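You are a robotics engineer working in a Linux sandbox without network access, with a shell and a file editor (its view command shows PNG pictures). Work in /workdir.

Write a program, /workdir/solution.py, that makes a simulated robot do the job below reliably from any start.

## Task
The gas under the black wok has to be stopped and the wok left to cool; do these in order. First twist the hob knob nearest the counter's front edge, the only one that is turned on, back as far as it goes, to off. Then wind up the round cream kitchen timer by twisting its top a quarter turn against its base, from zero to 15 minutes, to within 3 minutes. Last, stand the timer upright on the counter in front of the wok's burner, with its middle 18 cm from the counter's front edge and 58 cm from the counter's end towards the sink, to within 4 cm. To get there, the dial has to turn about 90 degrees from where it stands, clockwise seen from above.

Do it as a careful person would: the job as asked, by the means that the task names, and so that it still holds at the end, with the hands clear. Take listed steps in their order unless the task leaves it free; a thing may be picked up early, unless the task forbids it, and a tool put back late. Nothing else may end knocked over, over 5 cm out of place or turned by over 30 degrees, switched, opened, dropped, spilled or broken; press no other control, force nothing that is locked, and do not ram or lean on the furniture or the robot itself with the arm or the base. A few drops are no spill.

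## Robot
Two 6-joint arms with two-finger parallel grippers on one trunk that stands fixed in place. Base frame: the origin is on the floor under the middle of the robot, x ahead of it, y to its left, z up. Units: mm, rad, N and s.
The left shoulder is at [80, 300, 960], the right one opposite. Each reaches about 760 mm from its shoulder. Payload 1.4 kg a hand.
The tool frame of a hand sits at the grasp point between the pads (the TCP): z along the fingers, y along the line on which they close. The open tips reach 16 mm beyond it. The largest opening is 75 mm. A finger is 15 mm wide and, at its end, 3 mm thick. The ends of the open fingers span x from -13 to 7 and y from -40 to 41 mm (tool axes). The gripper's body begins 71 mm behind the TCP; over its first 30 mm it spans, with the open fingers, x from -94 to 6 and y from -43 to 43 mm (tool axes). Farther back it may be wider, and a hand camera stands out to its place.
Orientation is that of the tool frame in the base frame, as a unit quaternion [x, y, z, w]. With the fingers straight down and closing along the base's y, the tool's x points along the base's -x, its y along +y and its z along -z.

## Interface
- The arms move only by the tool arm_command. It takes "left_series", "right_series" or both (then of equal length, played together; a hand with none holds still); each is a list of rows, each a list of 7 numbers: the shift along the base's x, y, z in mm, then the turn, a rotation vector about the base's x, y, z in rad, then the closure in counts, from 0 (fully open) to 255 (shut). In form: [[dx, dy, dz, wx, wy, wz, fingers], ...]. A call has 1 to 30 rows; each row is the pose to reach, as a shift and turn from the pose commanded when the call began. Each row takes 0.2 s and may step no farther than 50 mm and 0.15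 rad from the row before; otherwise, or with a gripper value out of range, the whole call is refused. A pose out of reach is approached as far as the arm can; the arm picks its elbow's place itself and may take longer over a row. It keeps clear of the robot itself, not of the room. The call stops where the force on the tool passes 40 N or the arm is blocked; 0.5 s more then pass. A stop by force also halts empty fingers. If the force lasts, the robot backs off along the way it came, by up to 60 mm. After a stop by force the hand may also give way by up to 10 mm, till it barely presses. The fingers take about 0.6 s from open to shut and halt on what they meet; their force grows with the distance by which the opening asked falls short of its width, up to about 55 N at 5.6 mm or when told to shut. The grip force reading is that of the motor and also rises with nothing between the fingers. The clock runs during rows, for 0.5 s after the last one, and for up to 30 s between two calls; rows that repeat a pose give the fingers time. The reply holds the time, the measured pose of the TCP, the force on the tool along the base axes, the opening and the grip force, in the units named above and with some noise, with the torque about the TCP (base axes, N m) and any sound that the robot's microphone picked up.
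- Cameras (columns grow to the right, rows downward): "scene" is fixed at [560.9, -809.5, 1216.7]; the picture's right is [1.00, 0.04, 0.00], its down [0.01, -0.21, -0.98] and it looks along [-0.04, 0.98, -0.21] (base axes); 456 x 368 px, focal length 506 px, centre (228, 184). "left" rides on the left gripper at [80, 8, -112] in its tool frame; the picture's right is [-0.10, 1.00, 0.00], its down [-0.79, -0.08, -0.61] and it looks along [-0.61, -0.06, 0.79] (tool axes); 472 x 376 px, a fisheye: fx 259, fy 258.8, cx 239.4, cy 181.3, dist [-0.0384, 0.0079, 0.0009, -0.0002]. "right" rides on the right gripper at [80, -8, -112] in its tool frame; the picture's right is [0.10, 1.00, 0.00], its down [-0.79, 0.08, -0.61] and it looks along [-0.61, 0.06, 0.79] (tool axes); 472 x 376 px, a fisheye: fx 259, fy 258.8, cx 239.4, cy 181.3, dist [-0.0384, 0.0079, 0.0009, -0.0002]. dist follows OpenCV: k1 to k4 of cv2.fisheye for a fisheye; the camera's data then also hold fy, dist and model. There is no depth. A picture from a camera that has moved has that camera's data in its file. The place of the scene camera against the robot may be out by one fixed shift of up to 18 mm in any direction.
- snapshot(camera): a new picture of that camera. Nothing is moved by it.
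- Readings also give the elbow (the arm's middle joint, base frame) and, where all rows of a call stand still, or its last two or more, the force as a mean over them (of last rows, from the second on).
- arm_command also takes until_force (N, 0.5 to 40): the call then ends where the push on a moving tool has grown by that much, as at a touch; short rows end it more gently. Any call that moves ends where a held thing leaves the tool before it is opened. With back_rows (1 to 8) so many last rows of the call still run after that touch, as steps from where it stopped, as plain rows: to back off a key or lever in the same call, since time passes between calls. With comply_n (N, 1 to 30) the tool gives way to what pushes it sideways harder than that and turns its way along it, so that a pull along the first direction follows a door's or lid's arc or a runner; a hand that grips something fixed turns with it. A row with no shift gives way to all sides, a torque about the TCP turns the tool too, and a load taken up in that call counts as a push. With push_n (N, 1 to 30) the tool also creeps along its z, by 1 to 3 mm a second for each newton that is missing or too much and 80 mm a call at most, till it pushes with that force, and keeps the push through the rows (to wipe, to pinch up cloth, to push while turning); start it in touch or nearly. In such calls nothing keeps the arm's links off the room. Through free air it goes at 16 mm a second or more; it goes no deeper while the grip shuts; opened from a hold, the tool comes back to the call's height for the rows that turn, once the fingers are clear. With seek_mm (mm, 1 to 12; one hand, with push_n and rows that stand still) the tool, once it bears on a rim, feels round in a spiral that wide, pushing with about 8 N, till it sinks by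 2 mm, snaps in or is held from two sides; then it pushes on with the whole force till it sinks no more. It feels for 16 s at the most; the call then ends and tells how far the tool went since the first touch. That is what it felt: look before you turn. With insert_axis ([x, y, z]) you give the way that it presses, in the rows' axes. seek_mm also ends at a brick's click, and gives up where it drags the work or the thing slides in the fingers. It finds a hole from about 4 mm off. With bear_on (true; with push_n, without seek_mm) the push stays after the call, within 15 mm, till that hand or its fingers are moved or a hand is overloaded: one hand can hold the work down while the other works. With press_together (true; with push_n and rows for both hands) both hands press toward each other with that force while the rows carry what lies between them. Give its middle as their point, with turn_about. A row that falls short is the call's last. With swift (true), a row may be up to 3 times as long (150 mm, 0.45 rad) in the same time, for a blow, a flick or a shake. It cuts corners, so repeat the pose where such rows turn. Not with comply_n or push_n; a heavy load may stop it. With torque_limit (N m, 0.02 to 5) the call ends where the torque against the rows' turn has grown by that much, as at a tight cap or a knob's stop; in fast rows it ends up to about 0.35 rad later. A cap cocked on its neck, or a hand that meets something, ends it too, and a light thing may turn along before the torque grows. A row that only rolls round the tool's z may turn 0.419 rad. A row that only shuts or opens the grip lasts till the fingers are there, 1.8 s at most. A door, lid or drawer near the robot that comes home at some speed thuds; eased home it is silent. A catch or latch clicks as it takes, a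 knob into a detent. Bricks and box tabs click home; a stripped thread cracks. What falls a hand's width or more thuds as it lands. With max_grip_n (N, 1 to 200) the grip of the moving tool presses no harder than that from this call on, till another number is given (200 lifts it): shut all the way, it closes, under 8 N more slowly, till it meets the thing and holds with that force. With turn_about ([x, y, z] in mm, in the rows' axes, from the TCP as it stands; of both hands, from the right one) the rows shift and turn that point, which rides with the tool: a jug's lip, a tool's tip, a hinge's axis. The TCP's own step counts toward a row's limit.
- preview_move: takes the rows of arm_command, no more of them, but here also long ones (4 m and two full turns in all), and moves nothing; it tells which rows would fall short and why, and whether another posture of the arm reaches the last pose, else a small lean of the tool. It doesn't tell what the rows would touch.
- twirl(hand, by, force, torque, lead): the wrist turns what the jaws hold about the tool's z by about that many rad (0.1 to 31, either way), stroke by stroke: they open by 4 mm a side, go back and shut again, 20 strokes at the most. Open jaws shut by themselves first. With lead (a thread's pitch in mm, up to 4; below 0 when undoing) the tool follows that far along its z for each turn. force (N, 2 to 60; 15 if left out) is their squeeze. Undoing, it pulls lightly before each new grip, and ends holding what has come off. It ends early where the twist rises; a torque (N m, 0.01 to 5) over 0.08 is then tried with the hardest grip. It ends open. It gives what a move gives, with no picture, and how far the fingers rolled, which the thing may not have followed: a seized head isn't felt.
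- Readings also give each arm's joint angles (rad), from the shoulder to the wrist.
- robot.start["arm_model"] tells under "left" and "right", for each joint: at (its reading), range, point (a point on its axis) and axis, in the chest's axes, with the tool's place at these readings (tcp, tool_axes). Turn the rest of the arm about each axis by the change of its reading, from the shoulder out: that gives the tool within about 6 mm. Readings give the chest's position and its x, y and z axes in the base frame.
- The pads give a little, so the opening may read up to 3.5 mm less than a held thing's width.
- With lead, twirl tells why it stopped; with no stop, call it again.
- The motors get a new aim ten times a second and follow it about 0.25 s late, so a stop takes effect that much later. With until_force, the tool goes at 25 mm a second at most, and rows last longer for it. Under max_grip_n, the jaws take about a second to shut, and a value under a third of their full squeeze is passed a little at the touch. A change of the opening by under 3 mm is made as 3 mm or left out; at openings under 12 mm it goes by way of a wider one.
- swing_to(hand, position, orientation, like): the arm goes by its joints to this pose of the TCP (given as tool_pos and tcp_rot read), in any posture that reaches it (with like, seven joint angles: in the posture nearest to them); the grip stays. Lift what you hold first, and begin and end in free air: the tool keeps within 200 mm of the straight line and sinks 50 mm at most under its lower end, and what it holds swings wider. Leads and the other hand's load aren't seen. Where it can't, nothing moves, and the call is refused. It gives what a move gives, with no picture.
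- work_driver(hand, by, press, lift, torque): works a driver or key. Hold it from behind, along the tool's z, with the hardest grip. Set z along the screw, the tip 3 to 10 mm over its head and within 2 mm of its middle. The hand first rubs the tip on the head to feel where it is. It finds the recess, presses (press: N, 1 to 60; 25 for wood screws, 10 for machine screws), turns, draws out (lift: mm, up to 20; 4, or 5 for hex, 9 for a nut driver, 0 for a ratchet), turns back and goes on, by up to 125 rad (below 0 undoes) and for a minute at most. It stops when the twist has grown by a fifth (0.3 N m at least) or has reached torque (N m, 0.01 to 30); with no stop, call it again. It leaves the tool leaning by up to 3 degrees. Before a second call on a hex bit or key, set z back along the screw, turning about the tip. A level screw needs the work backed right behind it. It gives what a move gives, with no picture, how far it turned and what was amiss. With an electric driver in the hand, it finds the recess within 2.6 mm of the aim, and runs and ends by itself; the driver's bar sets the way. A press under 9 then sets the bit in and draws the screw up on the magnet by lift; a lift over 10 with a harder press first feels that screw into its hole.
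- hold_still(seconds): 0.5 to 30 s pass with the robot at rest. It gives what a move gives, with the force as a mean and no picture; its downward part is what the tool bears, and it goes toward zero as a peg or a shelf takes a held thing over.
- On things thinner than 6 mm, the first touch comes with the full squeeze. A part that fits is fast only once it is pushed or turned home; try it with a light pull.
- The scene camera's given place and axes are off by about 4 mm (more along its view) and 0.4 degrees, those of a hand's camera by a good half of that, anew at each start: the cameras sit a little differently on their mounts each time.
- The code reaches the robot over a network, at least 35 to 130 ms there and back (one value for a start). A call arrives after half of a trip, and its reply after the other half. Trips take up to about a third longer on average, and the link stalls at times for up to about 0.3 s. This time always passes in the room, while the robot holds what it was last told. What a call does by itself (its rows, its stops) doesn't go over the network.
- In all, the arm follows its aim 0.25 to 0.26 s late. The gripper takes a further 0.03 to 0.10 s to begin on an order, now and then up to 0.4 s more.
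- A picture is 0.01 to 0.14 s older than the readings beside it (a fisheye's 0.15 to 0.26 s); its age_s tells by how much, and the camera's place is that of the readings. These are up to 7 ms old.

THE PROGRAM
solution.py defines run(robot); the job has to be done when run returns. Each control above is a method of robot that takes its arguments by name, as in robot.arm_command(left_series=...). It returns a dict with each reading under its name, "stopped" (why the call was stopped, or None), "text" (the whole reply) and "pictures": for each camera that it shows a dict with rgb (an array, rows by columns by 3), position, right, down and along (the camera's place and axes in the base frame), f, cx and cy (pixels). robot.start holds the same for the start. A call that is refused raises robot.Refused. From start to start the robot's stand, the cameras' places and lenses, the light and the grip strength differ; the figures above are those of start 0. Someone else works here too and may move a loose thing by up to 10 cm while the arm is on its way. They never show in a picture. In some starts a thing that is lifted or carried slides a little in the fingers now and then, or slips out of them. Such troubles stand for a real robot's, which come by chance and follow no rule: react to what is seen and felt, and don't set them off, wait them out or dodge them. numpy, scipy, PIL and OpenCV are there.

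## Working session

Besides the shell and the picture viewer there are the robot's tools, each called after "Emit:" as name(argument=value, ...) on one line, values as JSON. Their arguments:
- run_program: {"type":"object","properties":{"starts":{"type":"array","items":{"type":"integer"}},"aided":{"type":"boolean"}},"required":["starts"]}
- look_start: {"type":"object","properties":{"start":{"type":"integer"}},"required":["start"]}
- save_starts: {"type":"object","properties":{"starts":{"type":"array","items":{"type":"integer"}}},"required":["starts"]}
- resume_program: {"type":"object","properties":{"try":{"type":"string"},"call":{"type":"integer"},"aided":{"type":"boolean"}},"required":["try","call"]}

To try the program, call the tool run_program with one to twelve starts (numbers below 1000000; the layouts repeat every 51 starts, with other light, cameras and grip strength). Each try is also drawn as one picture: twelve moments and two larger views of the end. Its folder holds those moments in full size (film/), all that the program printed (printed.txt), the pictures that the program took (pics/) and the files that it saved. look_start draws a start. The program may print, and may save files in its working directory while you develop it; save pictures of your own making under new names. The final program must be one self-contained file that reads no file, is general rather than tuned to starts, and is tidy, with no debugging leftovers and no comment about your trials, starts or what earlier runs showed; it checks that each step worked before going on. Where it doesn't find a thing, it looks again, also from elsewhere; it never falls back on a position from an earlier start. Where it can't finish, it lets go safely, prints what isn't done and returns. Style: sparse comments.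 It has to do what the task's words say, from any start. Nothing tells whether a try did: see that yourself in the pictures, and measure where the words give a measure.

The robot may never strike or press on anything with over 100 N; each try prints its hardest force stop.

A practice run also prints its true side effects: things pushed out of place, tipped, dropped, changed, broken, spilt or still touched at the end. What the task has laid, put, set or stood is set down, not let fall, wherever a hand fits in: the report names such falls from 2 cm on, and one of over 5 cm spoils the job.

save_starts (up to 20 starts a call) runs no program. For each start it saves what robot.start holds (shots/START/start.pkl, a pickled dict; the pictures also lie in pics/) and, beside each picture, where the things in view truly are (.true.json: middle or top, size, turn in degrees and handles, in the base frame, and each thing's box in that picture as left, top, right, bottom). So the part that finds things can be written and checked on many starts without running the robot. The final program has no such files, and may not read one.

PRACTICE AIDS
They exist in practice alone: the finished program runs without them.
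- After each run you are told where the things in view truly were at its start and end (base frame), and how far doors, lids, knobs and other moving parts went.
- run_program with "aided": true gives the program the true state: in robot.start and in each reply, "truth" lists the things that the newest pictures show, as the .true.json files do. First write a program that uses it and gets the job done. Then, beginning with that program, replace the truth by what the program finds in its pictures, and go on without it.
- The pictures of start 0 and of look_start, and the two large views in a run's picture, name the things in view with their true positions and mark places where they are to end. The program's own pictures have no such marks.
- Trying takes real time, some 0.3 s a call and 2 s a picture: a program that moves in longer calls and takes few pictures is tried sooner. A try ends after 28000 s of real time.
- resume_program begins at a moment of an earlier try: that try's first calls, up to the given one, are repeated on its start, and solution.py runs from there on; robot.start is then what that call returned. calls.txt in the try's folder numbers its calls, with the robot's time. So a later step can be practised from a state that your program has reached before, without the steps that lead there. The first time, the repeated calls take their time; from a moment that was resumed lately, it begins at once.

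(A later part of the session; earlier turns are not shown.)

Emit:
run_program(starts=[3,4,6,7,8,9,10,11,22,28], aided=true)

```text
start 3: the program ran to its end; ended at 133 s after 99 calls; force stops 0; side effects: none; picture: runs/016_start3/film.png
truly, at the start (base frame, mm): hob front left knob middle [705.0, -205.0, 925.0], turned to 90.0 degrees (shut 0.0, open 160.0); dial middle [540.0, 0.0, 953.0], turned to 0.0 degrees (shut 0.0, open 355.0); kitchen timer middle [540.0, 0.0, 922.0], turned -90.0 degrees; counter before the hob top [480.0, 130.0, 905.0], turned -90.0 degrees; trivet middle [475.0, -170.0, 914.0], turned -90.0 degrees; right pan cupboard door middle [404.0, -165.0, 511.0], turned to 0.0 degrees (shut 0.0, open 108.0); left pan cupboard door middle [404.0, 163.0, 511.0], turned to 0.0 degrees (shut 0.0, open 108.0)
truly, at the end (base frame, mm): hob front left knob middle [705.0, -205.0, 925.0], turned to -0.0 degrees (shut 0.0, open 160.0); dial middle [542.0, 229.0, 953.0], turned to 93.6 degrees (shut 0.0, open 355.0); kitchen timer middle [542.0, 229.0, 922.0], turned -94.0 degrees; counter before the hob top [480.0, 130.0, 905.0], turned -90.0 degrees; trivet middle [475.0, -170.0, 914.0], turned -90.0 degrees; wok middle [725.0, 145.0, 1020.0], turned -122.0 degrees
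truly, parts that move: hob front left knob turns from 0 (shut) to 160 (open) degrees: 90 at the start, 0 to 90.2 on the way, -0 at the end; dial turns from 0 (shut) to 355 (open) degrees: 0 at the start, 0 to 95.7 on the way, 93.6 at the end; right pan cupboard door turns from 0 (shut) to 108 (open) degrees: 0 at the start, 0 to 0 on the way, 0 at the end; left pan cupboard door turns from 0 (shut) to 108 (open) degrees: 0 at the start, 0 to 0 on the way, 0 at the end; hob back left knob turns from 0 (shut) to 160 (open) degrees: 0 at the start, 0 to 0 on the way, 0 at the end; hob back right knob turns from 0 (shut) to 160 (open) degrees: 0 at the start, 0 to 0 on the way, 0 at the end; hob front right knob turns from 0 (shut) to 160 (open) degrees: 0 at the start, 0 to 0 on the way, 0 at the end; store cupboard drawer slides from 0 (shut) to 475 (open) mm: -0 at the start, -0 to -0 on the way, -0 at the end

start 4: the program ran to its end; ended at 126 s after 98 calls; force stops 0; side effects: none; picture: runs/016_start4/film.png
truly, at the start (base frame, mm): hob front left knob middle [655.0, -255.0, 925.0], turned to 90.0 degrees (shut 0.0, open 160.0); dial middle [490.0, -50.0, 953.0], turned to 0.0 degrees (shut 0.0, open 355.0); kitchen timer middle [490.0, -50.0, 922.0], turned -90.0 degrees; counter before the hob top [430.0, 80.0, 905.0], turned -90.0 degrees; trivet middle [425.0, -220.0, 914.0], turned -90.0 degrees; wok middle [675.0, 95.0, 1020.0], turned -122.0 degrees; store cupboard drawer middle [552.0, 578.0, 779.0], slid to -0.0 (shut 0.0, open 475.0)
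truly, at the end (base frame, mm): hob front left knob middle [655.0, -255.0, 925.0], turned to 0.3 degrees (shut 0.0, open 160.0); dial middle [495.0, 175.0, 953.0], turned to 89.7 degrees (shut 0.0, open 355.0); kitchen timer middle [495.0, 175.0, 922.0], turned -100.0 degrees; counter before the hob top [430.0, 80.0, 905.0], turned -90.0 degrees; trivet middle [425.0, -220.0, 914.0], turned -90.0 degrees; wok middle [675.0, 95.0, 1020.0], turned -122.0 degrees; store cupboard drawer middle [552.0, 578.0, 779.0], slid to -0.0 (shut 0.0, open 475.0); kitchen scale tare button middle [627.0, 611.0, 924.0], slid to -0.0 (shut 0.0, open 2.0)
truly, parts that move: hob front left knob turns from 0 (shut) to 160 (open) degrees: 90 at the start, -0 to 90 on the way, 0.3 at the end; dial turns from 0 (shut) to 355 (open) degrees: 0 at the start, 0 to 93.5 on the way, 89.7 at the end; store cupboard drawer slides from 0 (shut) to 475 (open) mm: -0 at the start, -0 to -0 on the way, -0 at the end; hob back left knob turns from 0 (shut) to 160 (open) degrees: 0 at the start, 0 to 0 on the way, 0 at the end; hob back right knob turns from 0 (shut) to 160 (open) degrees: 0 at the start, 0 to 0 on the way, 0 at the end; hob front right knob turns from 0 (shut) to 160 (open) degrees: 0 at the start, 0 to 0 on the way, 0 at the end; kitchen scale tare button slides from 0 (shut) to 2 (open) mm: -0 at the start, -0 to -0 on the way, -0 at the end

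start 6: the program ran to its end; ended at 129 s after 100 calls; force stops 0; side effects: none; picture: runs/016_start6/film.png
truly, at the start (base frame, mm): hob front left knob middle [705.0, -205.0, 925.0], turned to 90.0 degrees (shut 0.0, open 160.0); dial middle [540.0, 0.0, 953.0], turned to 0.0 degrees (shut 0.0, open 355.0); kitchen timer middle [540.0, 0.0, 922.0], turned -90.0 degrees; counter before the hob top [480.0, 130.0, 905.0], turned -90.0 degrees; trivet middle [475.0, -170.0, 914.0], turned -90.0 degrees; right pan cupboard door middle [404.0, -165.0, 511.0], turned to 0.0 degrees (shut 0.0, open 108.0); left pan cupboard door middle [404.0, 163.0, 511.0], turned to 0.0 degrees (shut 0.0, open 108.0)
truly, at the end (base frame, mm): hob front left knob middle [705.0, -205.0, 925.0], turned to 0.6 degrees (shut 0.0, open 160.0); dial middle [543.0, 233.0, 953.0], turned to 94.7 degrees (shut 0.0, open 355.0); kitchen timer middle [543.0, 233.0, 922.0], turned -81.0 degrees; counter before the hob top [480.0, 130.0, 905.0], turned -90.0 degrees; trivet middle [475.0, -170.0, 914.0], turned -90.0 degrees; wok middle [725.0, 145.0, 1020.0], turned -122.0 degrees
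truly, parts that move: hob front left knob turns from 0 (shut) to 160 (open) degrees: 90 at the start, 0.2 to 90.1 on the way, 0.6 at the end; dial turns from 0 (shut) to 355 (open) degrees: 0 at the start, 0 to 96.8 on the way, 94.7 at the end; right pan cupboard door turns from 0 (shut) to 108 (open) degrees: 0 at the start, 0 to 0 on the way, 0 at the end; left pan cupboard door turns from 0 (shut) to 108 (open) degrees: 0 at the start, 0 to 0 on the way, 0 at the end; hob back left knob turns from 0 (shut) to 160 (open) degrees: 0 at the start, 0 to 0 on the way, 0 at the end; hob back right knob turns from 0 (shut) to 160 (open) degrees: 0 at the start, 0 to 0 on the way, 0 at the end; hob front right knob turns from 0 (shut) to 160 (open) degrees: 0 at the start, 0 to 0 on the way, 0 at the end; store cupboard drawer slides from 0 (shut) to 475 (open) mm: -0 at the start, -0 to -0 on the way, -0 at the end

start 7: the program ran to its end; ended at 125 s after 95 calls; force stops 0; side effects: none; picture: runs/016_start7/film.png
truly, at the start (base frame, mm): hob front left knob middle [655.0, -255.0, 925.0], turned to 90.0 degrees (shut 0.0, open 160.0); dial middle [490.0, -50.0, 953.0], turned to 0.0 degrees (shut 0.0, open 355.0); kitchen timer middle [490.0, -50.0, 922.0], turned -90.0 degrees; counter before the hob top [430.0, 80.0, 905.0], turned -90.0 degrees; trivet middle [425.0, -220.0, 914.0], turned -90.0 degrees; wok middle [675.0, 95.0, 1020.0], turned -122.0 degrees
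truly, at the end (base frame, mm): hob front left knob middle [655.0, -255.0, 925.0], turned to 0.0 degrees (shut 0.0, open 160.0); dial middle [495.0, 176.0, 953.0], turned to 100.2 degrees (shut 0.0, open 355.0); kitchen timer middle [495.0, 176.0, 922.0], turned -99.0 degrees; counter before the hob top [430.0, 80.0, 905.0], turned -90.0 degrees; trivet middle [425.0, -220.0, 914.0], turned -90.0 degrees; wok middle [675.0, 95.0, 1020.0], turned -122.0 degrees; store cupboard drawer middle [552.0, 578.0, 779.0], slid to -0.0 (shut 0.0, open 475.0); kitchen scale tare button middle [627.0, 611.0, 924.0], slid to -0.0 (shut 0.0, open 2.0)
truly, parts that move: hob front left knob turns from 0 (shut) to 160 (open) degrees: 90 at the start, -0 to 90 on the way, 0 at the end; dial turns from 0 (shut) to 355 (open) degrees: 0 at the start, 0 to 101.3 on the way, 100.2 at the end; store cupboard drawer slides from 0 (shut) to 475 (open) mm: -0 at the start, -0 to -0 on the way, -0 at the end; hob back left knob turns from 0 (shut) to 160 (open) degrees: 0 at the start, 0 to 0 on the way, 0 at the end; hob back right knob turns from 0 (shut) to 160 (open) degrees: 0 at the start, 0 to 0 on the way, 0 at the end; hob front right knob turns from 0 (shut) to 160 (open) degrees: 0 at the start, 0 to 0 on the way, 0 at the end; kitchen scale tare button slides from 0 (shut) to 2 (open) mm: -0 at the start, -0 to -0 on the way, -0 at the end

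start 8: the program ran to its end; ended at 121 s after 97 calls; force stops 0; side effects: none; picture: runs/016_start8/film.png
truly, at the start (base frame, mm): hob front left knob middle [655.0, -205.0, 925.0], turned to 90.0 degrees (shut 0.0, open 160.0); dial middle [490.0, 0.0, 953.0], turned to 0.0 degrees (shut 0.0, open 355.0); kitchen timer middle [490.0, 0.0, 922.0], turned -90.0 degrees; counter before the hob top [430.0, 130.0, 905.0], turned -90.0 degrees; trivet middle [425.0, -170.0, 914.0], turned -90.0 degrees; tongs middle [736.0, -290.0, 920.0], turned 0.0 degrees; dish cloth middle [790.0, -450.0, 913.0], its own corners [[713.0, -526.0, 915.0], [720.0, -527.0, 918.0], [719.0, -522.0, 919.0], [716.0, -519.0, 920.0]], 27% lying open; store cupboard drawer middle [552.0, 628.0, 779.0], slid to -0.0 (shut 0.0, open 475.0); right pan cupboard door middle [354.0, -165.0, 511.0], turned to 0.0 degrees (shut 0.0, open 108.0)
truly, at the end (base frame, mm): hob front left knob middle [655.0, -205.0, 925.0], turned to 0.1 degrees (shut 0.0, open 160.0); dial middle [492.0, 233.0, 953.0], turned to 95.8 degrees (shut 0.0, open 355.0); kitchen timer middle [492.0, 233.0, 922.0], turned -83.0 degrees; counter before the hob top [430.0, 130.0, 905.0], turned -90.0 degrees; trivet middle [425.0, -170.0, 914.0], turned -90.0 degrees; wok middle [675.0, 145.0, 1020.0], turned -122.0 degrees
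truly, parts that move: hob front left knob turns from 0 (shut) to 160 (open) degrees: 90 at the start, 0 to 90.6 on the way, 0.1 at the end; dial turns from 0 (shut) to 355 (open) degrees: 0 at the start, 0 to 97.8 on the way, 95.8 at the end; store cupboard drawer slides from 0 (shut) to 475 (open) mm: -0 at the start, -0 to -0 on the way, -0 at the end; right pan cupboard door turns from 0 (shut) to 108 (open) degrees: 0 at the start, 0 to 0 on the way, 0 at the end; hob back left knob turns from 0 (shut) to 160 (open) degrees: 0 at the start, 0 to 0 on the way, 0 at the end; kitchen scale tare button slides from 0 (shut) to 2 (open) mm: -0 at the start, -0 to -0 on the way, -0 at the end; hob back right knob turns from 0 (shut) to 160 (open) degrees: 0 at the start, 0 to 0 on the way, 0 at the end; hob front right knob turns from 0 (shut) to 160 (open) degrees: 0 at the start, 0 to 0 on the way, 0 at the end

start 9: the program ran to its end; ended at 127 s after 98 calls; force stops 0; side effects: none; picture: runs/016_start9/film.png
truly, at the start (base frame, mm): hob front left knob middle [705.0, -205.0, 925.0], turned to 90.0 degrees (shut 0.0, open 160.0); dial middle [540.0, 0.0, 953.0], turned to 0.0 degrees (shut 0.0, open 355.0); kitchen timer middle [540.0, 0.0, 922.0], turned -90.0 degrees; counter before the hob top [480.0, 130.0, 905.0], turned -90.0 degrees; trivet middle [475.0, -170.0, 914.0], turned -90.0 degrees; right pan cupboard door middle [404.0, -165.0, 511.0], turned to 0.0 degrees (shut 0.0, open 108.0); left pan cupboard door middle [404.0, 163.0, 511.0], turned to 0.0 degrees (shut 0.0, open 108.0)
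truly, at the end (base frame, mm): hob front left knob middle [705.0, -205.0, 925.0], turned to -0.0 degrees (shut 0.0, open 160.0); dial middle [544.0, 227.0, 953.0], turned to 92.1 degrees (shut 0.0, open 355.0); kitchen timer middle [544.0, 227.0, 922.0], turned -94.0 degrees; counter before the hob top [480.0, 130.0, 905.0], turned -90.0 degrees; trivet middle [474.0, -169.0, 914.0], turned -90.0 degrees; wok middle [725.0, 145.0, 1020.0], turned -122.0 degrees
truly, parts that move: hob front left knob turns from 0 (shut) to 160 (open) degrees: 90 at the start, 0 to 90.2 on the way, -0 at the end; dial turns from 0 (shut) to 355 (open) degrees: 0 at the start, 0 to 94.2 on the way, 92.1 at the end; right pan cupboard door turns from 0 (shut) to 108 (open) degrees: 0 at the start, 0 to 0 on the way, 0 at the end; left pan cupboard door turns from 0 (shut) to 108 (open) degrees: 0 at the start, 0 to 0 on the way, 0 at the end; hob back left knob turns from 0 (shut) to 160 (open) degrees: 0 at the start, 0 to 0 on the way, 0 at the end; hob back right knob turns from 0 (shut) to 160 (open) degrees: 0 at the start, 0 to 0 on the way, 0 at the end; hob front right knob turns from 0 (shut) to 160 (open) degrees: 0 at the start, 0 to 0 on the way, 0 at the end; store cupboard drawer slides from 0 (shut) to 475 (open) mm: -0 at the start, -0 to -0 on the way, -0 at the end

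start 10: the program ran to its end; ended at 125 s after 95 calls; force stops 0; side effects: none; picture: runs/016_start10/film.png
truly, at the start (base frame, mm): hob front left knob middle [655.0, -255.0, 925.0], turned to 90.0 degrees (shut 0.0, open 160.0); dial middle [490.0, -50.0, 953.0], turned to 0.0 degrees (shut 0.0, open 355.0); kitchen timer middle [490.0, -50.0, 922.0], turned -90.0 degrees; counter before the hob top [430.0, 80.0, 905.0], turned -90.0 degrees; trivet middle [425.0, -220.0, 914.0], turned -90.0 degrees; wok middle [675.0, 95.0, 1020.0], turned -122.0 degrees
truly, at the end (base frame, mm): hob front left knob middle [655.0, -255.0, 925.0], turned to 0.1 degrees (shut 0.0, open 160.0); dial middle [493.0, 182.0, 953.0], turned to 93.8 degrees (shut 0.0, open 355.0); kitchen timer middle [493.0, 182.0, 922.0], turned -87.0 degrees; counter before the hob top [430.0, 80.0, 905.0], turned -90.0 degrees; trivet middle [425.0, -220.0, 914.0], turned -90.0 degrees; wok middle [675.0, 95.0, 1020.0], turned -122.0 degrees; store cupboard drawer middle [552.0, 578.0, 779.0], slid to -0.0 (shut 0.0, open 475.0); kitchen scale tare button middle [627.0, 611.0, 924.0], slid to -0.0 (shut 0.0, open 2.0)
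truly, parts that move: hob front left knob turns from 0 (shut) to 160 (open) degrees: 90 at the start, -0 to 90.3 on the way, 0.1 at the end; dial turns from 0 (shut) to 355 (open) degrees: 0 at the start, 0 to 96 on the way, 93.8 at the end; store cupboard drawer slides from 0 (shut) to 475 (open) mm: -0 at the start, -0 to -0 on the way, -0 at the end; hob back left knob turns from 0 (shut) to 160 (open) degrees: 0 at the start, 0 to 0 on the way, 0 at the end; hob back right knob turns from 0 (shut) to 160 (open) degrees: 0 at the start, 0 to 0 on the way, 0 at the end; hob front right knob turns from 0 (shut) to 160 (open) degrees: 0 at the start, 0 to 0 on the way, 0 at the end; left pan cupboard door turns from 0 (shut) to 108 (open) degrees: 0 at the start, 0 to 0 on the way, 0 at the end; kitchen scale tare button slides from 0 (shut) to 2 (open) mm: -0 at the start, -0 to -0 on the way, -0 at the end

start 11: the program ran to its end; ended at 123 s after 99 calls; force stops 0; side effects: none; picture: runs/016_start11/film.png
truly, at the start (base frame, mm): hob front left knob middle [655.0, -205.0, 925.0], turned to 90.0 degrees (shut 0.0, open 160.0); dial middle [490.0, 0.0, 953.0], turned to 0.0 degrees (shut 0.0, open 355.0); kitchen timer middle [490.0, 0.0, 922.0], turned -90.0 degrees; counter before the hob top [430.0, 130.0, 905.0], turned -90.0 degrees; trivet middle [425.0, -170.0, 914.0], turned -90.0 degrees; tongs middle [736.0, -290.0, 920.0], turned 0.0 degrees; dish cloth middle [790.0, -450.0, 913.0], its own corners [[713.0, -526.0, 915.0], [720.0, -527.0, 918.0], [719.0, -522.0, 919.0], [716.0, -519.0, 920.0]], 27% lying open; store cupboard drawer middle [552.0, 628.0, 779.0], slid to -0.0 (shut 0.0, open 475.0); hob back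 left knob middle [775.0, -205.0, 925.0], turned to 0.0 degrees (shut 0.0, open 160.0); right pan cupboard door middle [354.0, -165.0, 511.0], turned to 0.0 degrees (shut 0.0, open 108.0)
truly, at the end (base frame, mm): hob front left knob middle [655.0, -205.0, 925.0], turned to 0.4 degrees (shut 0.0, open 160.0); dial middle [502.0, 225.0, 953.0], turned to 92.1 degrees (shut 0.0, open 355.0); kitchen timer middle [502.0, 225.0, 922.0], turned -97.0 degrees; counter before the hob top [430.0, 130.0, 905.0], turned -90.0 degrees; trivet middle [425.0, -170.0, 914.0], turned -90.0 degrees; wok middle [675.0, 145.0, 1020.0], turned -122.0 degrees
truly, parts that move: hob front left knob turns from 0 (shut) to 160 (open) degrees: 90 at the start, 0 to 90.4 on the way, 0.4 at the end; dial turns from 0 (shut) to 355 (open) degrees: 0 at the start, 0 to 94.6 on the way, 92.1 at the end; store cupboard drawer slides from 0 (shut) to 475 (open) mm: -0 at the start, -0 to -0 on the way, -0 at the end; hob back left knob turns from 0 (shut) to 160 (open) degrees: 0 at the start, 0 to 0 on the way, 0 at the end; right pan cupboard door turns from 0 (shut) to 108 (open) degrees: 0 at the start, 0 to 0 on the way, 0 at the end; hob back right knob turns from 0 (shut) to 160 (open) degrees: 0 at the start, 0 to 0 on the way, 0 at the end; hob front right knob turns from 0 (shut) to 160 (open) degrees: 0 at the start, 0 to 0 on the way, 0 at the end

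start 22: the program ran to its end; ended at 128 s after 100 calls; force stops 0; side effects: none; picture: runs/016_start22/film.png
truly, at the start (base frame, mm): hob front left knob middle [655.0, -255.0, 925.0], turned to 90.0 degrees (shut 0.0, open 160.0); dial middle [490.0, -50.0, 953.0], turned to 0.0 degrees (shut 0.0, open 355.0); kitchen timer middle [490.0, -50.0, 922.0], turned -90.0 degrees; counter before the hob top [430.0, 80.0, 905.0], turned -90.0 degrees; trivet middle [425.0, -220.0, 914.0], turned -90.0 degrees; wok middle [675.0, 95.0, 1020.0], turned -122.0 degrees
truly, at the end (base frame, mm): hob front left knob middle [655.0, -255.0, 925.0], turned to 0.7 degrees (shut 0.0, open 160.0); dial middle [493.0, 176.0, 953.0], turned to 93.2 degrees (shut 0.0, open 355.0); kitchen timer middle [493.0, 176.0, 922.0], turned -91.0 degrees; counter before the hob top [430.0, 80.0, 905.0], turned -90.0 degrees; trivet middle [425.0, -220.0, 914.0], turned -90.0 degrees; wok middle [675.0, 95.0, 1020.0], turned -122.0 degrees; store cupboard drawer middle [552.0, 578.0, 779.0], slid to -0.0 (shut 0.0, open 475.0); kitchen scale tare button middle [627.0, 611.0, 924.0], slid to -0.0 (shut 0.0, open 2.0)
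truly, parts that move: hob front left knob turns from 0 (shut) to 160 (open) degrees: 90 at the start, -0 to 90 on the way, 0.7 at the end; dial turns from 0 (shut) to 355 (open) degrees: 0 at the start, 0 to 95.4 on the way, 93.2 at the end; store cupboard drawer slides from 0 (shut) to 475 (open) mm: -0 at the start, -0 to -0 on the way, -0 at the end; hob back left knob turns from 0 (shut) to 160 (open) degrees: 0 at the start, 0 to 0 on the way, 0 at the end; hob back right knob turns from 0 (shut) to 160 (open) degrees: 0 at the start, 0 to 0 on the way, 0 at the end; hob front right knob turns from 0 (shut) to 160 (open) degrees: 0 at the start, 0 to 0 on the way, 0 at the end; left pan cupboard door turns from 0 (shut) to 108 (open) degrees: 0 at the start, 0 to 0 on the way, 0 at the end; kitchen scale tare button slides from 0 (shut) to 2 (open) mm: -0 at the start, -0 to -0 on the way, -0 at the end

start 28: the program ran to its end; ended at 129 s after 95 calls; force stops 0; side effects: none; picture: runs/016_start28/film.png
truly, at the start (base frame, mm): hob front left knob middle [655.0, -205.0, 925.0], turned to 90.0 degrees (shut 0.0, open 160.0); dial middle [490.0, 0.0, 953.0], turned to 0.0 degrees (shut 0.0, open 355.0); kitchen timer middle [490.0, 0.0, 922.0], turned -90.0 degrees; counter before the hob top [430.0, 130.0, 905.0], turned -90.0 degrees; trivet middle [425.0, -170.0, 914.0], turned -90.0 degrees; tongs middle [736.0, -290.0, 920.0], turned 0.0 degrees; dish cloth middle [790.0, -450.0, 913.0], its own corners [[713.0, -526.0, 915.0], [720.0, -527.0, 918.0], [719.0, -522.0, 919.0], [716.0, -519.0, 920.0]], 27% lying open; store cupboard drawer middle [552.0, 628.0, 779.0], slid to -0.0 (shut 0.0, open 475.0); right pan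 cupboard door middle [354.0, -165.0, 511.0], turned to 0.0 degrees (shut 0.0, open 108.0)
truly, at the end (base frame, mm): hob front left knob middle [655.0, -205.0, 925.0], turned to 0.7 degrees (shut 0.0, open 160.0); dial middle [493.0, 228.0, 953.0], turned to 91.7 degrees (shut 0.0, open 355.0); kitchen timer middle [493.0, 228.0, 922.0], turned -93.0 degrees; counter before the hob top [430.0, 130.0, 905.0], turned -90.0 degrees; trivet middle [425.0, -170.0, 914.0], turned -90.0 degrees; wok middle [675.0, 145.0, 1020.0], turned -122.0 degrees
truly, parts that move: hob front left knob turns from 0 (shut) to 160 (open) degrees: 90 at the start, 0 to 90.1 on the way, 0.7 at the end; dial turns from 0 (shut) to 355 (open) degrees: 0 at the start, 0 to 93.8 on the way, 91.7 at the end; store cupboard drawer slides from 0 (shut) to 475 (open) mm: -0 at the start, -0 to -0 on the way, -0 at the end; right pan cupboard door turns from 0 (shut) to 108 (open) degrees: 0 at the start, 0 to 0 on the way, 0 at the end; hob back left knob turns from 0 (shut) to 160 (open) degrees: 0 at the start, 0 to 0 on the way, 0 at the end; hob back right knob turns from 0 (shut) to 160 (open) degrees: 0 at the start, 0 to 0 on the way, 0 at the end; hob front right knob turns from 0 (shut) to 160 (open) degrees: 0 at the start, 0 to 0 on the way, 0 at the end; left pan cupboard door turns from 0 (shut) to 108 (open) degrees: 0 at the start, 0 to 0 on the way, 0 at the end
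```

```bash
cd /workdir; ls; cat kin.py cam.py xlib.py e6.py
```

```text
cam.py
e1.py
e2.py
e3.py
e4.py
e5.py
e6.py
e7.py
e8.py
kin.py
mont.py
mrun.py
msn.py
ov.py
pics
runs
shots
solution.py
start0
stiff.py
tab.py
xlib.py
z.py
import numpy as np, pickle
from scipy.spatial.transform import Rotation as Rot
from scipy.optimize import least_squares
def rv(v): return Rot.from_rotvec(v).as_matrix()
DOWN=np.diag([-1.,1,-1])
def ori(az,tilt,roll=0):
    return rv([0,0,np.radians(az)])@rv([0,-np.radians(tilt),0])@DOWN@rv([0,0,np.radians(roll)])
class Arm:
    def __init__(s,start,h):
        m=start['arm_model'][h]; s.at=np.array(m['at']); s.rng=np.array(m['range']); s.pt=np.array(m['point'])+start['chest position']; s.ax=np.array(m['axis'])
        s.tcp=np.array(m['tcp'])+start['chest position']; s.R=np.array(m['tool_axes']).T
        s.idx=[0,1,3,4,5,6]
    def fk(s,q,pts=False):
        R=np.eye(3); t=np.zeros(3); P=[]
        for i in s.idx:
            P.append(R@s.pt[i]+t)
            Ri=rv(s.ax[i]/np.linalg.norm(s.ax[i])*(q[i]-s.at[i])); t=t+R@(s.pt[i]-Ri@s.pt[i]); R=R@Ri
        if pts: return P
        return R@s.tcp+t,R@s.R
    def ik(s,p,R,q0=None):
        q0=np.array(q0 if q0 is not None else [0,0.6,0,1.3,0.6,1.57,0])
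        def f(x):
            q=np.zeros(7); q[s.idx]=x; pp,RR=s.fk(q)
            return np.r_[pp-p,200*Rot.from_matrix(RR@R.T).as_rotvec()]
        r=least_squares(f,np.clip(q0[s.idx],s.rng[s.idx,0]+1e-3,s.rng[s.idx,1]-1e-3),bounds=(s.rng[s.idx,0],s.rng[s.idx,1]))
        q=np.zeros(7); q[s.idx]=r.x
        return q,np.linalg.norm(r.fun)
if __name__=='__main__':
    st=pickle.load(open('shots/0/start.pkl','rb'))
    A={h:Arm(st,h) for h in['left','right']}
    def table(h,p,azs,tilts):
        print(h,p,' az:',azs)
        for t in tilts:
            row=[]
            for az in azs:
                q,e=A[h].ik(np.array(p,float),ori(az,t))
                row.append('%5.2f'%q[3] if e<1 else '  -  ')
            print('%3d'%t,' '.join(row))
    table('right',[705,-205,932],range(-32,49,8),range(40,61,4))
    table('right',[655,-205,932],range(-40,57,8),range(30,55,4))
    table('left',[540,0,953],range(-72,9,8),range(25,56,5))
    table('left',[450,200,953],range(-90,91,15),range(0,31,10))
import numpy as np, cv2, pickle
from scipy.spatial.transform import Rotation as Rot
np.set_printoptions(precision=1,suppress=True,linewidth=200)
class Cam:
    def __init__(s,p):
        s.rgb=p['rgb']; s.pos=np.array(p['position'],float); R=np.array([p['right'],p['down'],p['along']],float).T
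        u,_,vt=np.linalg.svd(R); s.R=u@vt
        s.f=np.array([p['f'],p.get('fy',p['f'])]); s.c=np.array([p['cx'],p['cy']]); s.k=np.array(p['dist']) if p.get('model')=='fisheye' else None
    def pix(s,P):
        q=(np.asarray(P,float)-s.pos)@s.R
        if s.k is None: return q[...,:2]/q[...,2:]*s.f+s.c
        r=np.hypot(q[...,0],q[...,1])+1e-9; t=np.arctan2(r,q[...,2]); t2=t*t
        td=t*(1+t2*(s.k[0]+t2*(s.k[1]+t2*(s.k[2]+t2*s.k[3]))))
        return q[...,:2]*(td/r)[...,None]*s.f+s.c
    def ray(s,uv):
        m=(np.asarray(uv,float)-s.c)/s.f
        if s.k is None: d=np.concatenate([m,np.ones_like(m[...,:1])],-1)
        else:
            td=np.hypot(m[...,0],m[...,1])+1e-9; t=td.copy()
            for _ in range(8):
                t2=t*t; t=td/(1+t2*(s.k[0]+t2*(s.k[1]+t2*(s.k[2]+t2*s.k[3]))))
            d=np.concatenate([m*(np.sin(t)/td)[...,None],np.cos(t)[...,None]],-1)
        d=d@s.R.T
        return d/np.linalg.norm(d,axis=-1,keepdims=True)
    def hit(s,uv,z):
        d=s.ray(uv); return s.pos+d*((z-s.pos[2])/d[...,2])[...,None]
def circ(c,r,z,n=48):
    a=np.linspace(0,2*np.pi,n); return np.c_[c[0]+r*np.cos(a),c[1]+r*np.sin(a),np.full(n,z)]
def snaps(run):
    out=[]
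    for tag,r in pickle.load(open(run+'/log.pkl','rb')):
        if tag.startswith('snap'):
            for n,p in r['pictures'].items(): out.append((n,Cam(p),r,tag))
    return out
import numpy as np, pickle, cv2
from scipy.spatial.transform import Rotation as Rot
np.set_printoptions(precision=1,suppress=True,linewidth=200)
def rv(v): return Rot.from_rotvec(v).as_matrix()
DOWN=np.diag([-1.,1,-1])
def ori(az,tilt,roll=0):
    return rv([0,0,np.radians(az)])@rv([0,-np.radians(tilt),0])@DOWN@rv([0,0,np.radians(roll)])
class X:
    def __init__(s,robot):
        s.r=robot; s.last=robot.start; s.g={'left':0,'right':0}; s.log=[('start',robot.start)]
    def p(s,*a): print(*a,file=open('detail.txt','a'))
    def pose(s,h):
        return np.array(s.last[h+'_tool_pos']),Rot.from_quat(s.last[h+'_tcp_rot']).as_matrix()
    def cmd(s,h,rows,tag='',**k):
        r=s.r.arm_command(**{h+'_series':[[float(x) for x in w] for w in rows]},**k); s.last=r; r['rows']=rows; s.log.append((tag,r))
        s.p(tag,'t',r['t'],h,r[h+'_tool_pos'],'F',r[h+'_wrist_force'],'T',r[h+'_wrist_torque'],'w',r[h+'_grip_width'],r[h+'_grasp_force'],'stop',r['stopped'],list(r.get('pictures',{})))
        return r
    def go(s,h,p,R,step=30,rot=0.12,tag='',**k):
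        p0,R0=s.pose(h); d=np.array(p,float)-p0; w=Rot.from_matrix(R@R0.T).as_rotvec()
        n=int(max(1,np.ceil(np.linalg.norm(d)/step),np.ceil(np.linalg.norm(w)/rot)))
        r=s.cmd(h,[list(d*i/n)+list(w*i/n)+[s.g[h]] for i in range(1,n+1)],tag,**k)
        p1,R1=s.pose(h); s.p('    err',p1-p,np.degrees(Rot.from_matrix(R1@R.T).as_rotvec()),r[h+'_joint angles'])
        return r
    def grip(s,h,g,**k):
        s.g[h]=g; return s.cmd(h,[[0]*6+[g]]*2,'grip',**k)
    def snap(s,c,tag=''):
        r=s.r.snapshot(camera=c); s.log.append(('snap '+tag,r)); return r
    def save(s): pickle.dump(s.log,open('log.pkl','wb'))
def tr(r,n):
    for t in r['truth']:
        if t['name']==n: return t
def run(robot):
    x=X(robot); import builtins
    known={}
    def upd(r):
        for t in r['truth']: known[t['name']]=t
    upd(robot.start)
    def look(h,tag):
        r=x.snap(h,tag); upd(r); r['state']={k:x.last[k] for k in x.last if k.startswith(h)}; r['known']=dict(known)
        a=known.get('kitchen timer'); b=known.get('dial')
        x.p('TRUE',tag,a and (a['centre'],a['yaw'],a['tilt']),b and b['now'],known.get('hob front left knob',{}).get('now'))
    def go(h,p,R,n=2,**k):
        for i in range(n):
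            x.go(h,p,R,**k)
            if np.linalg.norm(x.pose(h)[0]-p)<2.5: break
    def timer(): return np.array(known['kitchen timer']['centre'][:2]+[905.])
    try:
        for h in('left','right'):
            p,R=x.pose(h); x.go(h,[p[0],p[1],1030],ori(0,0),tag='up')
        go('right',[400,-280,1120],ori(0,35),1); look('right','R1')
        go('left',[380,190,1130],ori(-45,40),1); look('left','L1')
        K=np.array(known['hob front left knob']['centre']); K[2]=936
        G=K+[-165,435,-27]
        h='right'; tilt=52 if K[0]>680 else 44
        go(h,K+[-170,-25,125],ori(5,34),1); look(h,'K0')
        R=ori(1,tilt)
        for d in (90,40):
            go(h,K-R[:,2]*d,R,step=20); look(h,'K%d'%d)
        for i in range(5):
            go(h,K,R,step=10); i or look(h,'Kat')
            x.grip(h,255,max_grip_n=20); _,R0=x.pose(h)
            r=x.cmd(h,[[0,0,0,0,0,np.radians(3*j),255] for j in range(1,11)],'turn',torque_limit=0.25)
            x.p('TURNED',np.degrees(Rot.from_matrix(x.pose(h)[1]@R0.T).as_rotvec()))
            x.grip(h,0)
            if r['stopped']: break
        go(h,K,R,1); go(h,K-R[:,2]*90,R,1); go(h,K+[-170,-25,125],ori(5,34),1); look(h,'K0after')
        go(h,[400,-280,1120],ori(0,35),1); look(h,'R1after'); go(h,[300,-340,1050],ori(0,10),1)
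        h='left'
        def side(az,tilt):
            R=ori(az,tilt)
            for d in (130,75,35,0):
                T=timer()+[0,0,45]; go(h,T-R[:,2]*d,R,step=20 if d>50 else 10); look(h,'T%d'%d)
            x.grip(h,255,max_grip_n=200); look(h,'Theld'); return R
        def carry(to,R):
            p=x.pose(h)[0]; go(h,p+[0,0,16],R,step=6); go(h,[to[0],to[1],p[2]+16],R,step=15); 
            x.go(h,[to[0],to[1],p[2]-8],R,step=4); x.grip(h,0); 
            go(h,x.pose(h)[0]-R[:,2]*70,R,1,step=12); look(h,'T70')
        T=timer(); R=side(np.degrees(np.arctan2(T[1]-300,T[0]-60)),55)
        W=G+[-95,0,0]; carry(W,R)
        go(h,timer()+[-10,0,110],ori(30,22),1); look(h,'V110')
        R=ori(30,4)
        go(h,timer()+[0,0,85],R); look(h,'V85'); R=ori(30,0)
        go(h,timer()+[0,0,59],R,step=8); look(h,'V51'); x.grip(h,255); look(h,'Vheld'); _,R0=x.pose(h)
        x.cmd(h,[[0,0,-38*j/6,0,0,0,255] for j in range(1,7)])
        r=x.cmd(h,[[0,0,0,0,0,-np.radians(97*j/20),255] for j in range(1,21)],'wind')
        x.cmd(h,[[0,0,32*j/6,0,0,0,255] for j in range(1,7)])
        x.grip(h,0); look(h,'Vopen')
        go(h,timer()+[0,0,90],ori(-60,12),2,step=10)
        R=side(0,45); carry(G,R)
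        go(h,[330,300,1040],ori(-10,20),1)
    finally: x.save()
```

```bash
cd /workdir; cat mont.py mrun.py msn.py; ls runs; ls runs/016_start3
```

```text
import pickle, numpy as np, cv2, sys
def mont(ims,n):
    h=max(i.shape[0] for i in ims); w=max(i.shape[1] for i in ims)
    ims=[cv2.copyMakeBorder(i,0,h-i.shape[0],0,w-i.shape[1],0) for i in ims]
    while len(ims)%n: ims.append(np.zeros_like(ims[0]))
    return np.vstack([np.hstack(ims[i:i+n]) for i in range(0,len(ims),n)])
if __name__=='__main__':
  for name,ss in [('a',[2,3,4,6,7,8,9,10,11,22,28,29]),('b',[30,38,27,45,36,17,16,20,21,44,40,48])]:
    ims=[]
    for s in ss:
        d=pickle.load(open(f'shots/{s}/start.pkl','rb'))
        im=d['pictures']['scene']['rgb'][:,:,::-1].copy()
        cv2.putText(im,str(s),(5,20),0,0.7,(0,255,255),2); ims.append(im)
    cv2.imwrite(f'pics/m{name}.png',mont(ims,4))
import sys,glob,cv2,os
from mont import mont
d=sys.argv[1]; sel=sys.argv[2] if len(sys.argv)>2 else ''; n=int(sys.argv[3]) if len(sys.argv)>3 else 4
fs=sorted(glob.glob(d+'/pics/*.png'))
if sel and sel!='all':
    ss=sel.split(','); fs=[f for f in fs if any(s in os.path.basename(f) for s in ss)]
ims=[]
for f in fs:
    im=cv2.imread(f)
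    if 'scene' not in f: im=im[::-1,::-1].copy()
    cv2.putText(im,os.path.basename(f)[:-4],(5,20),0,0.6,(0,255,255),2); ims.append(im)
cv2.imwrite('pics/m.png',mont(ims,n))
import sys
from cam import *; from mont import mont
ims=[]
tags=sys.argv[2].split(',')
for run in sys.argv[1].split(','):
    for n,c,r,t in snaps('runs/'+run):
        if t[5:] in tags:
            im=(c.rgb[::-1,::-1,::-1] if n!='scene' else c.rgb[:,:,::-1]).copy(); cv2.putText(im,run[-3:]+' '+t[5:],(5,20),0,0.6,(0,255,255),2); ims.append(im)
cv2.imwrite('pics/m.png',mont(ims[:int(sys.argv[3]) if len(sys.argv)>3 else 16],4))
002_start1
005_start0
006_start0
007_start0
008_start0
009_start3
010_start0
010_start1
010_start2
011_start0
012_start0
013_start1
014_start0
015_start1
016_start10
016_start11
016_start22
016_start28
016_start3
016_start4
016_start6
016_start7
016_start8
016_start9
calls.txt
detail.txt
film
film.png
log.pkl
pics
printed.txt
solution.py
```

```bash
cd /workdir; python msn.py 016_start3,016_start4,016_start6,016_start7,016_start8,016_start9 R1,L1 12
```

```text
(no output)
```

View /workdir/pics/m.png

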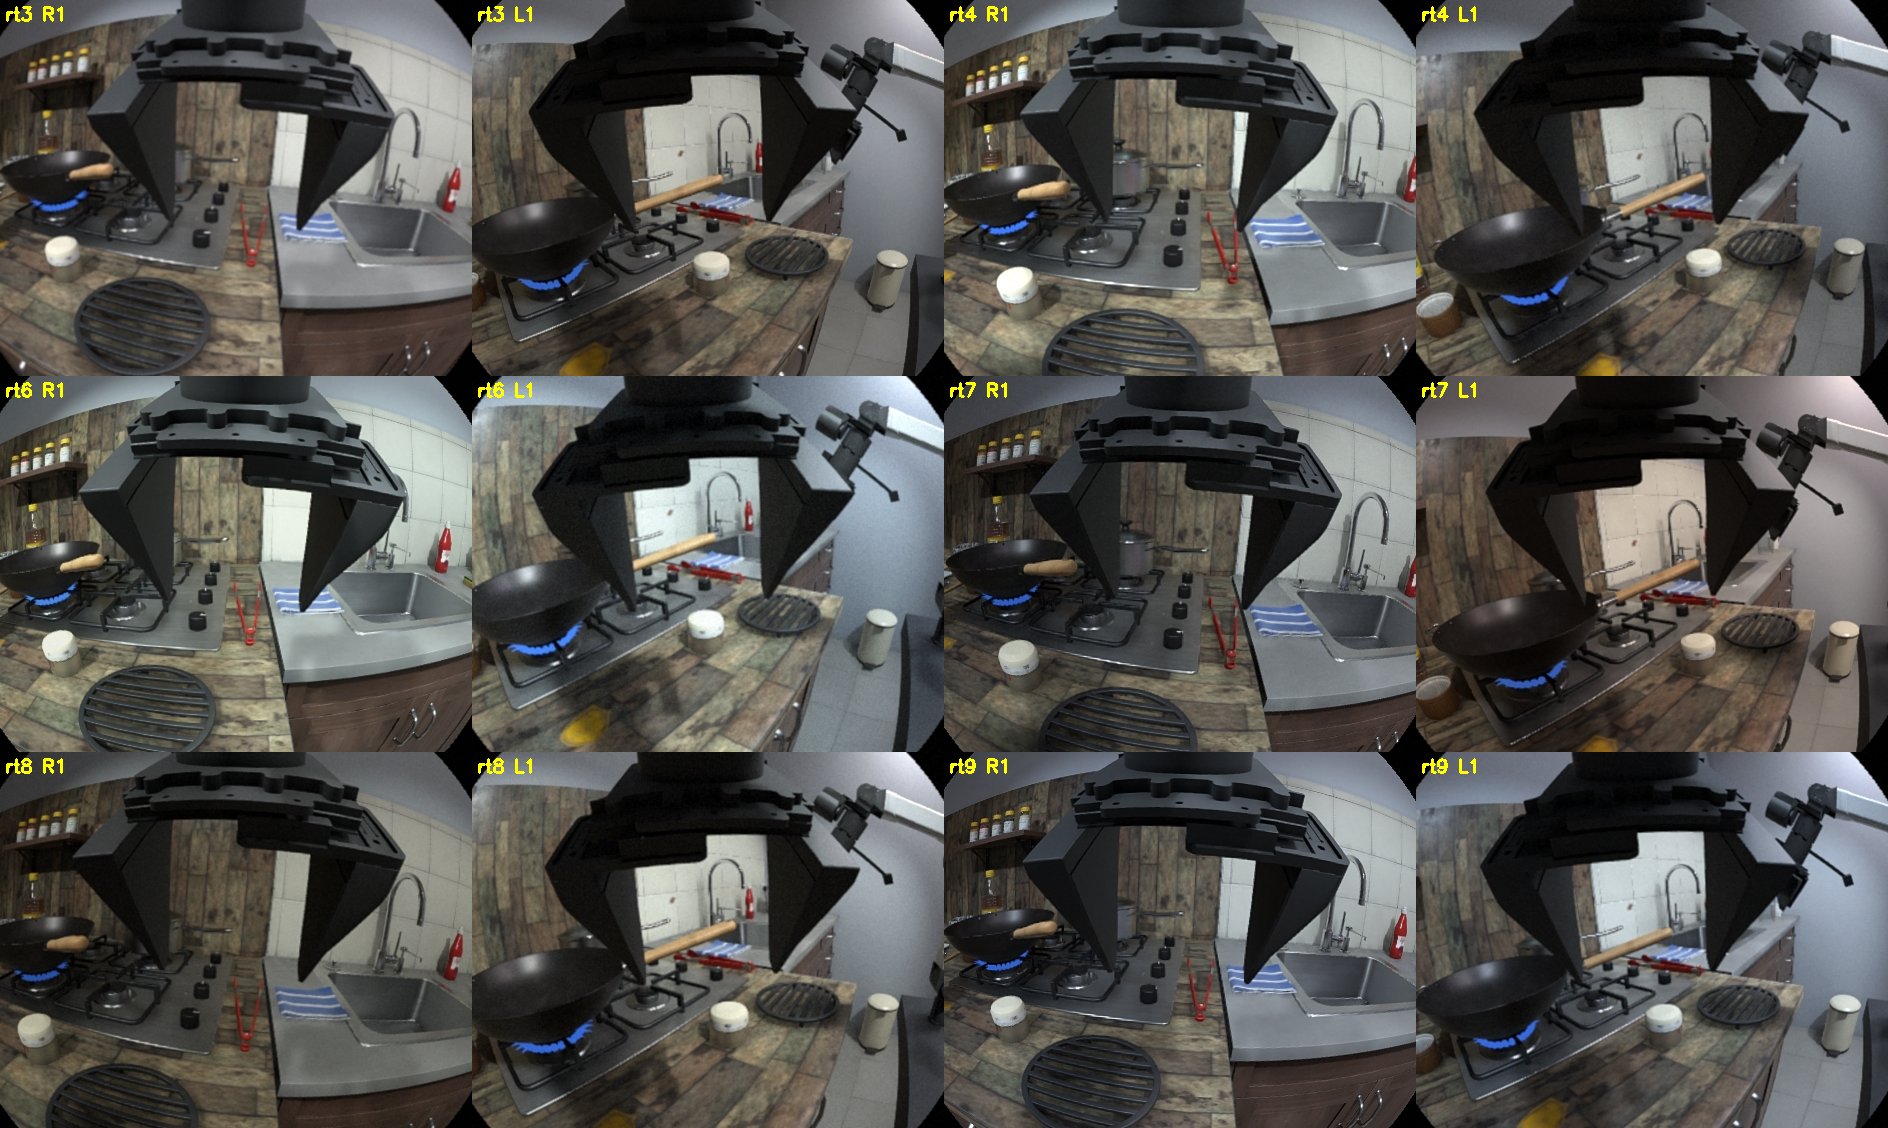

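```bash
cd /workdir; python msn.py 016_start3,016_start4,016_start8 K0,K90,K40,Kat 12; cp pics/m.png pics/m1.png;  python msn.py 016_start7 T130,T75,T35,T0,Theld,T70,V110,V85,V51,Vheld,Vopen 20
```

```text
(no output)
```

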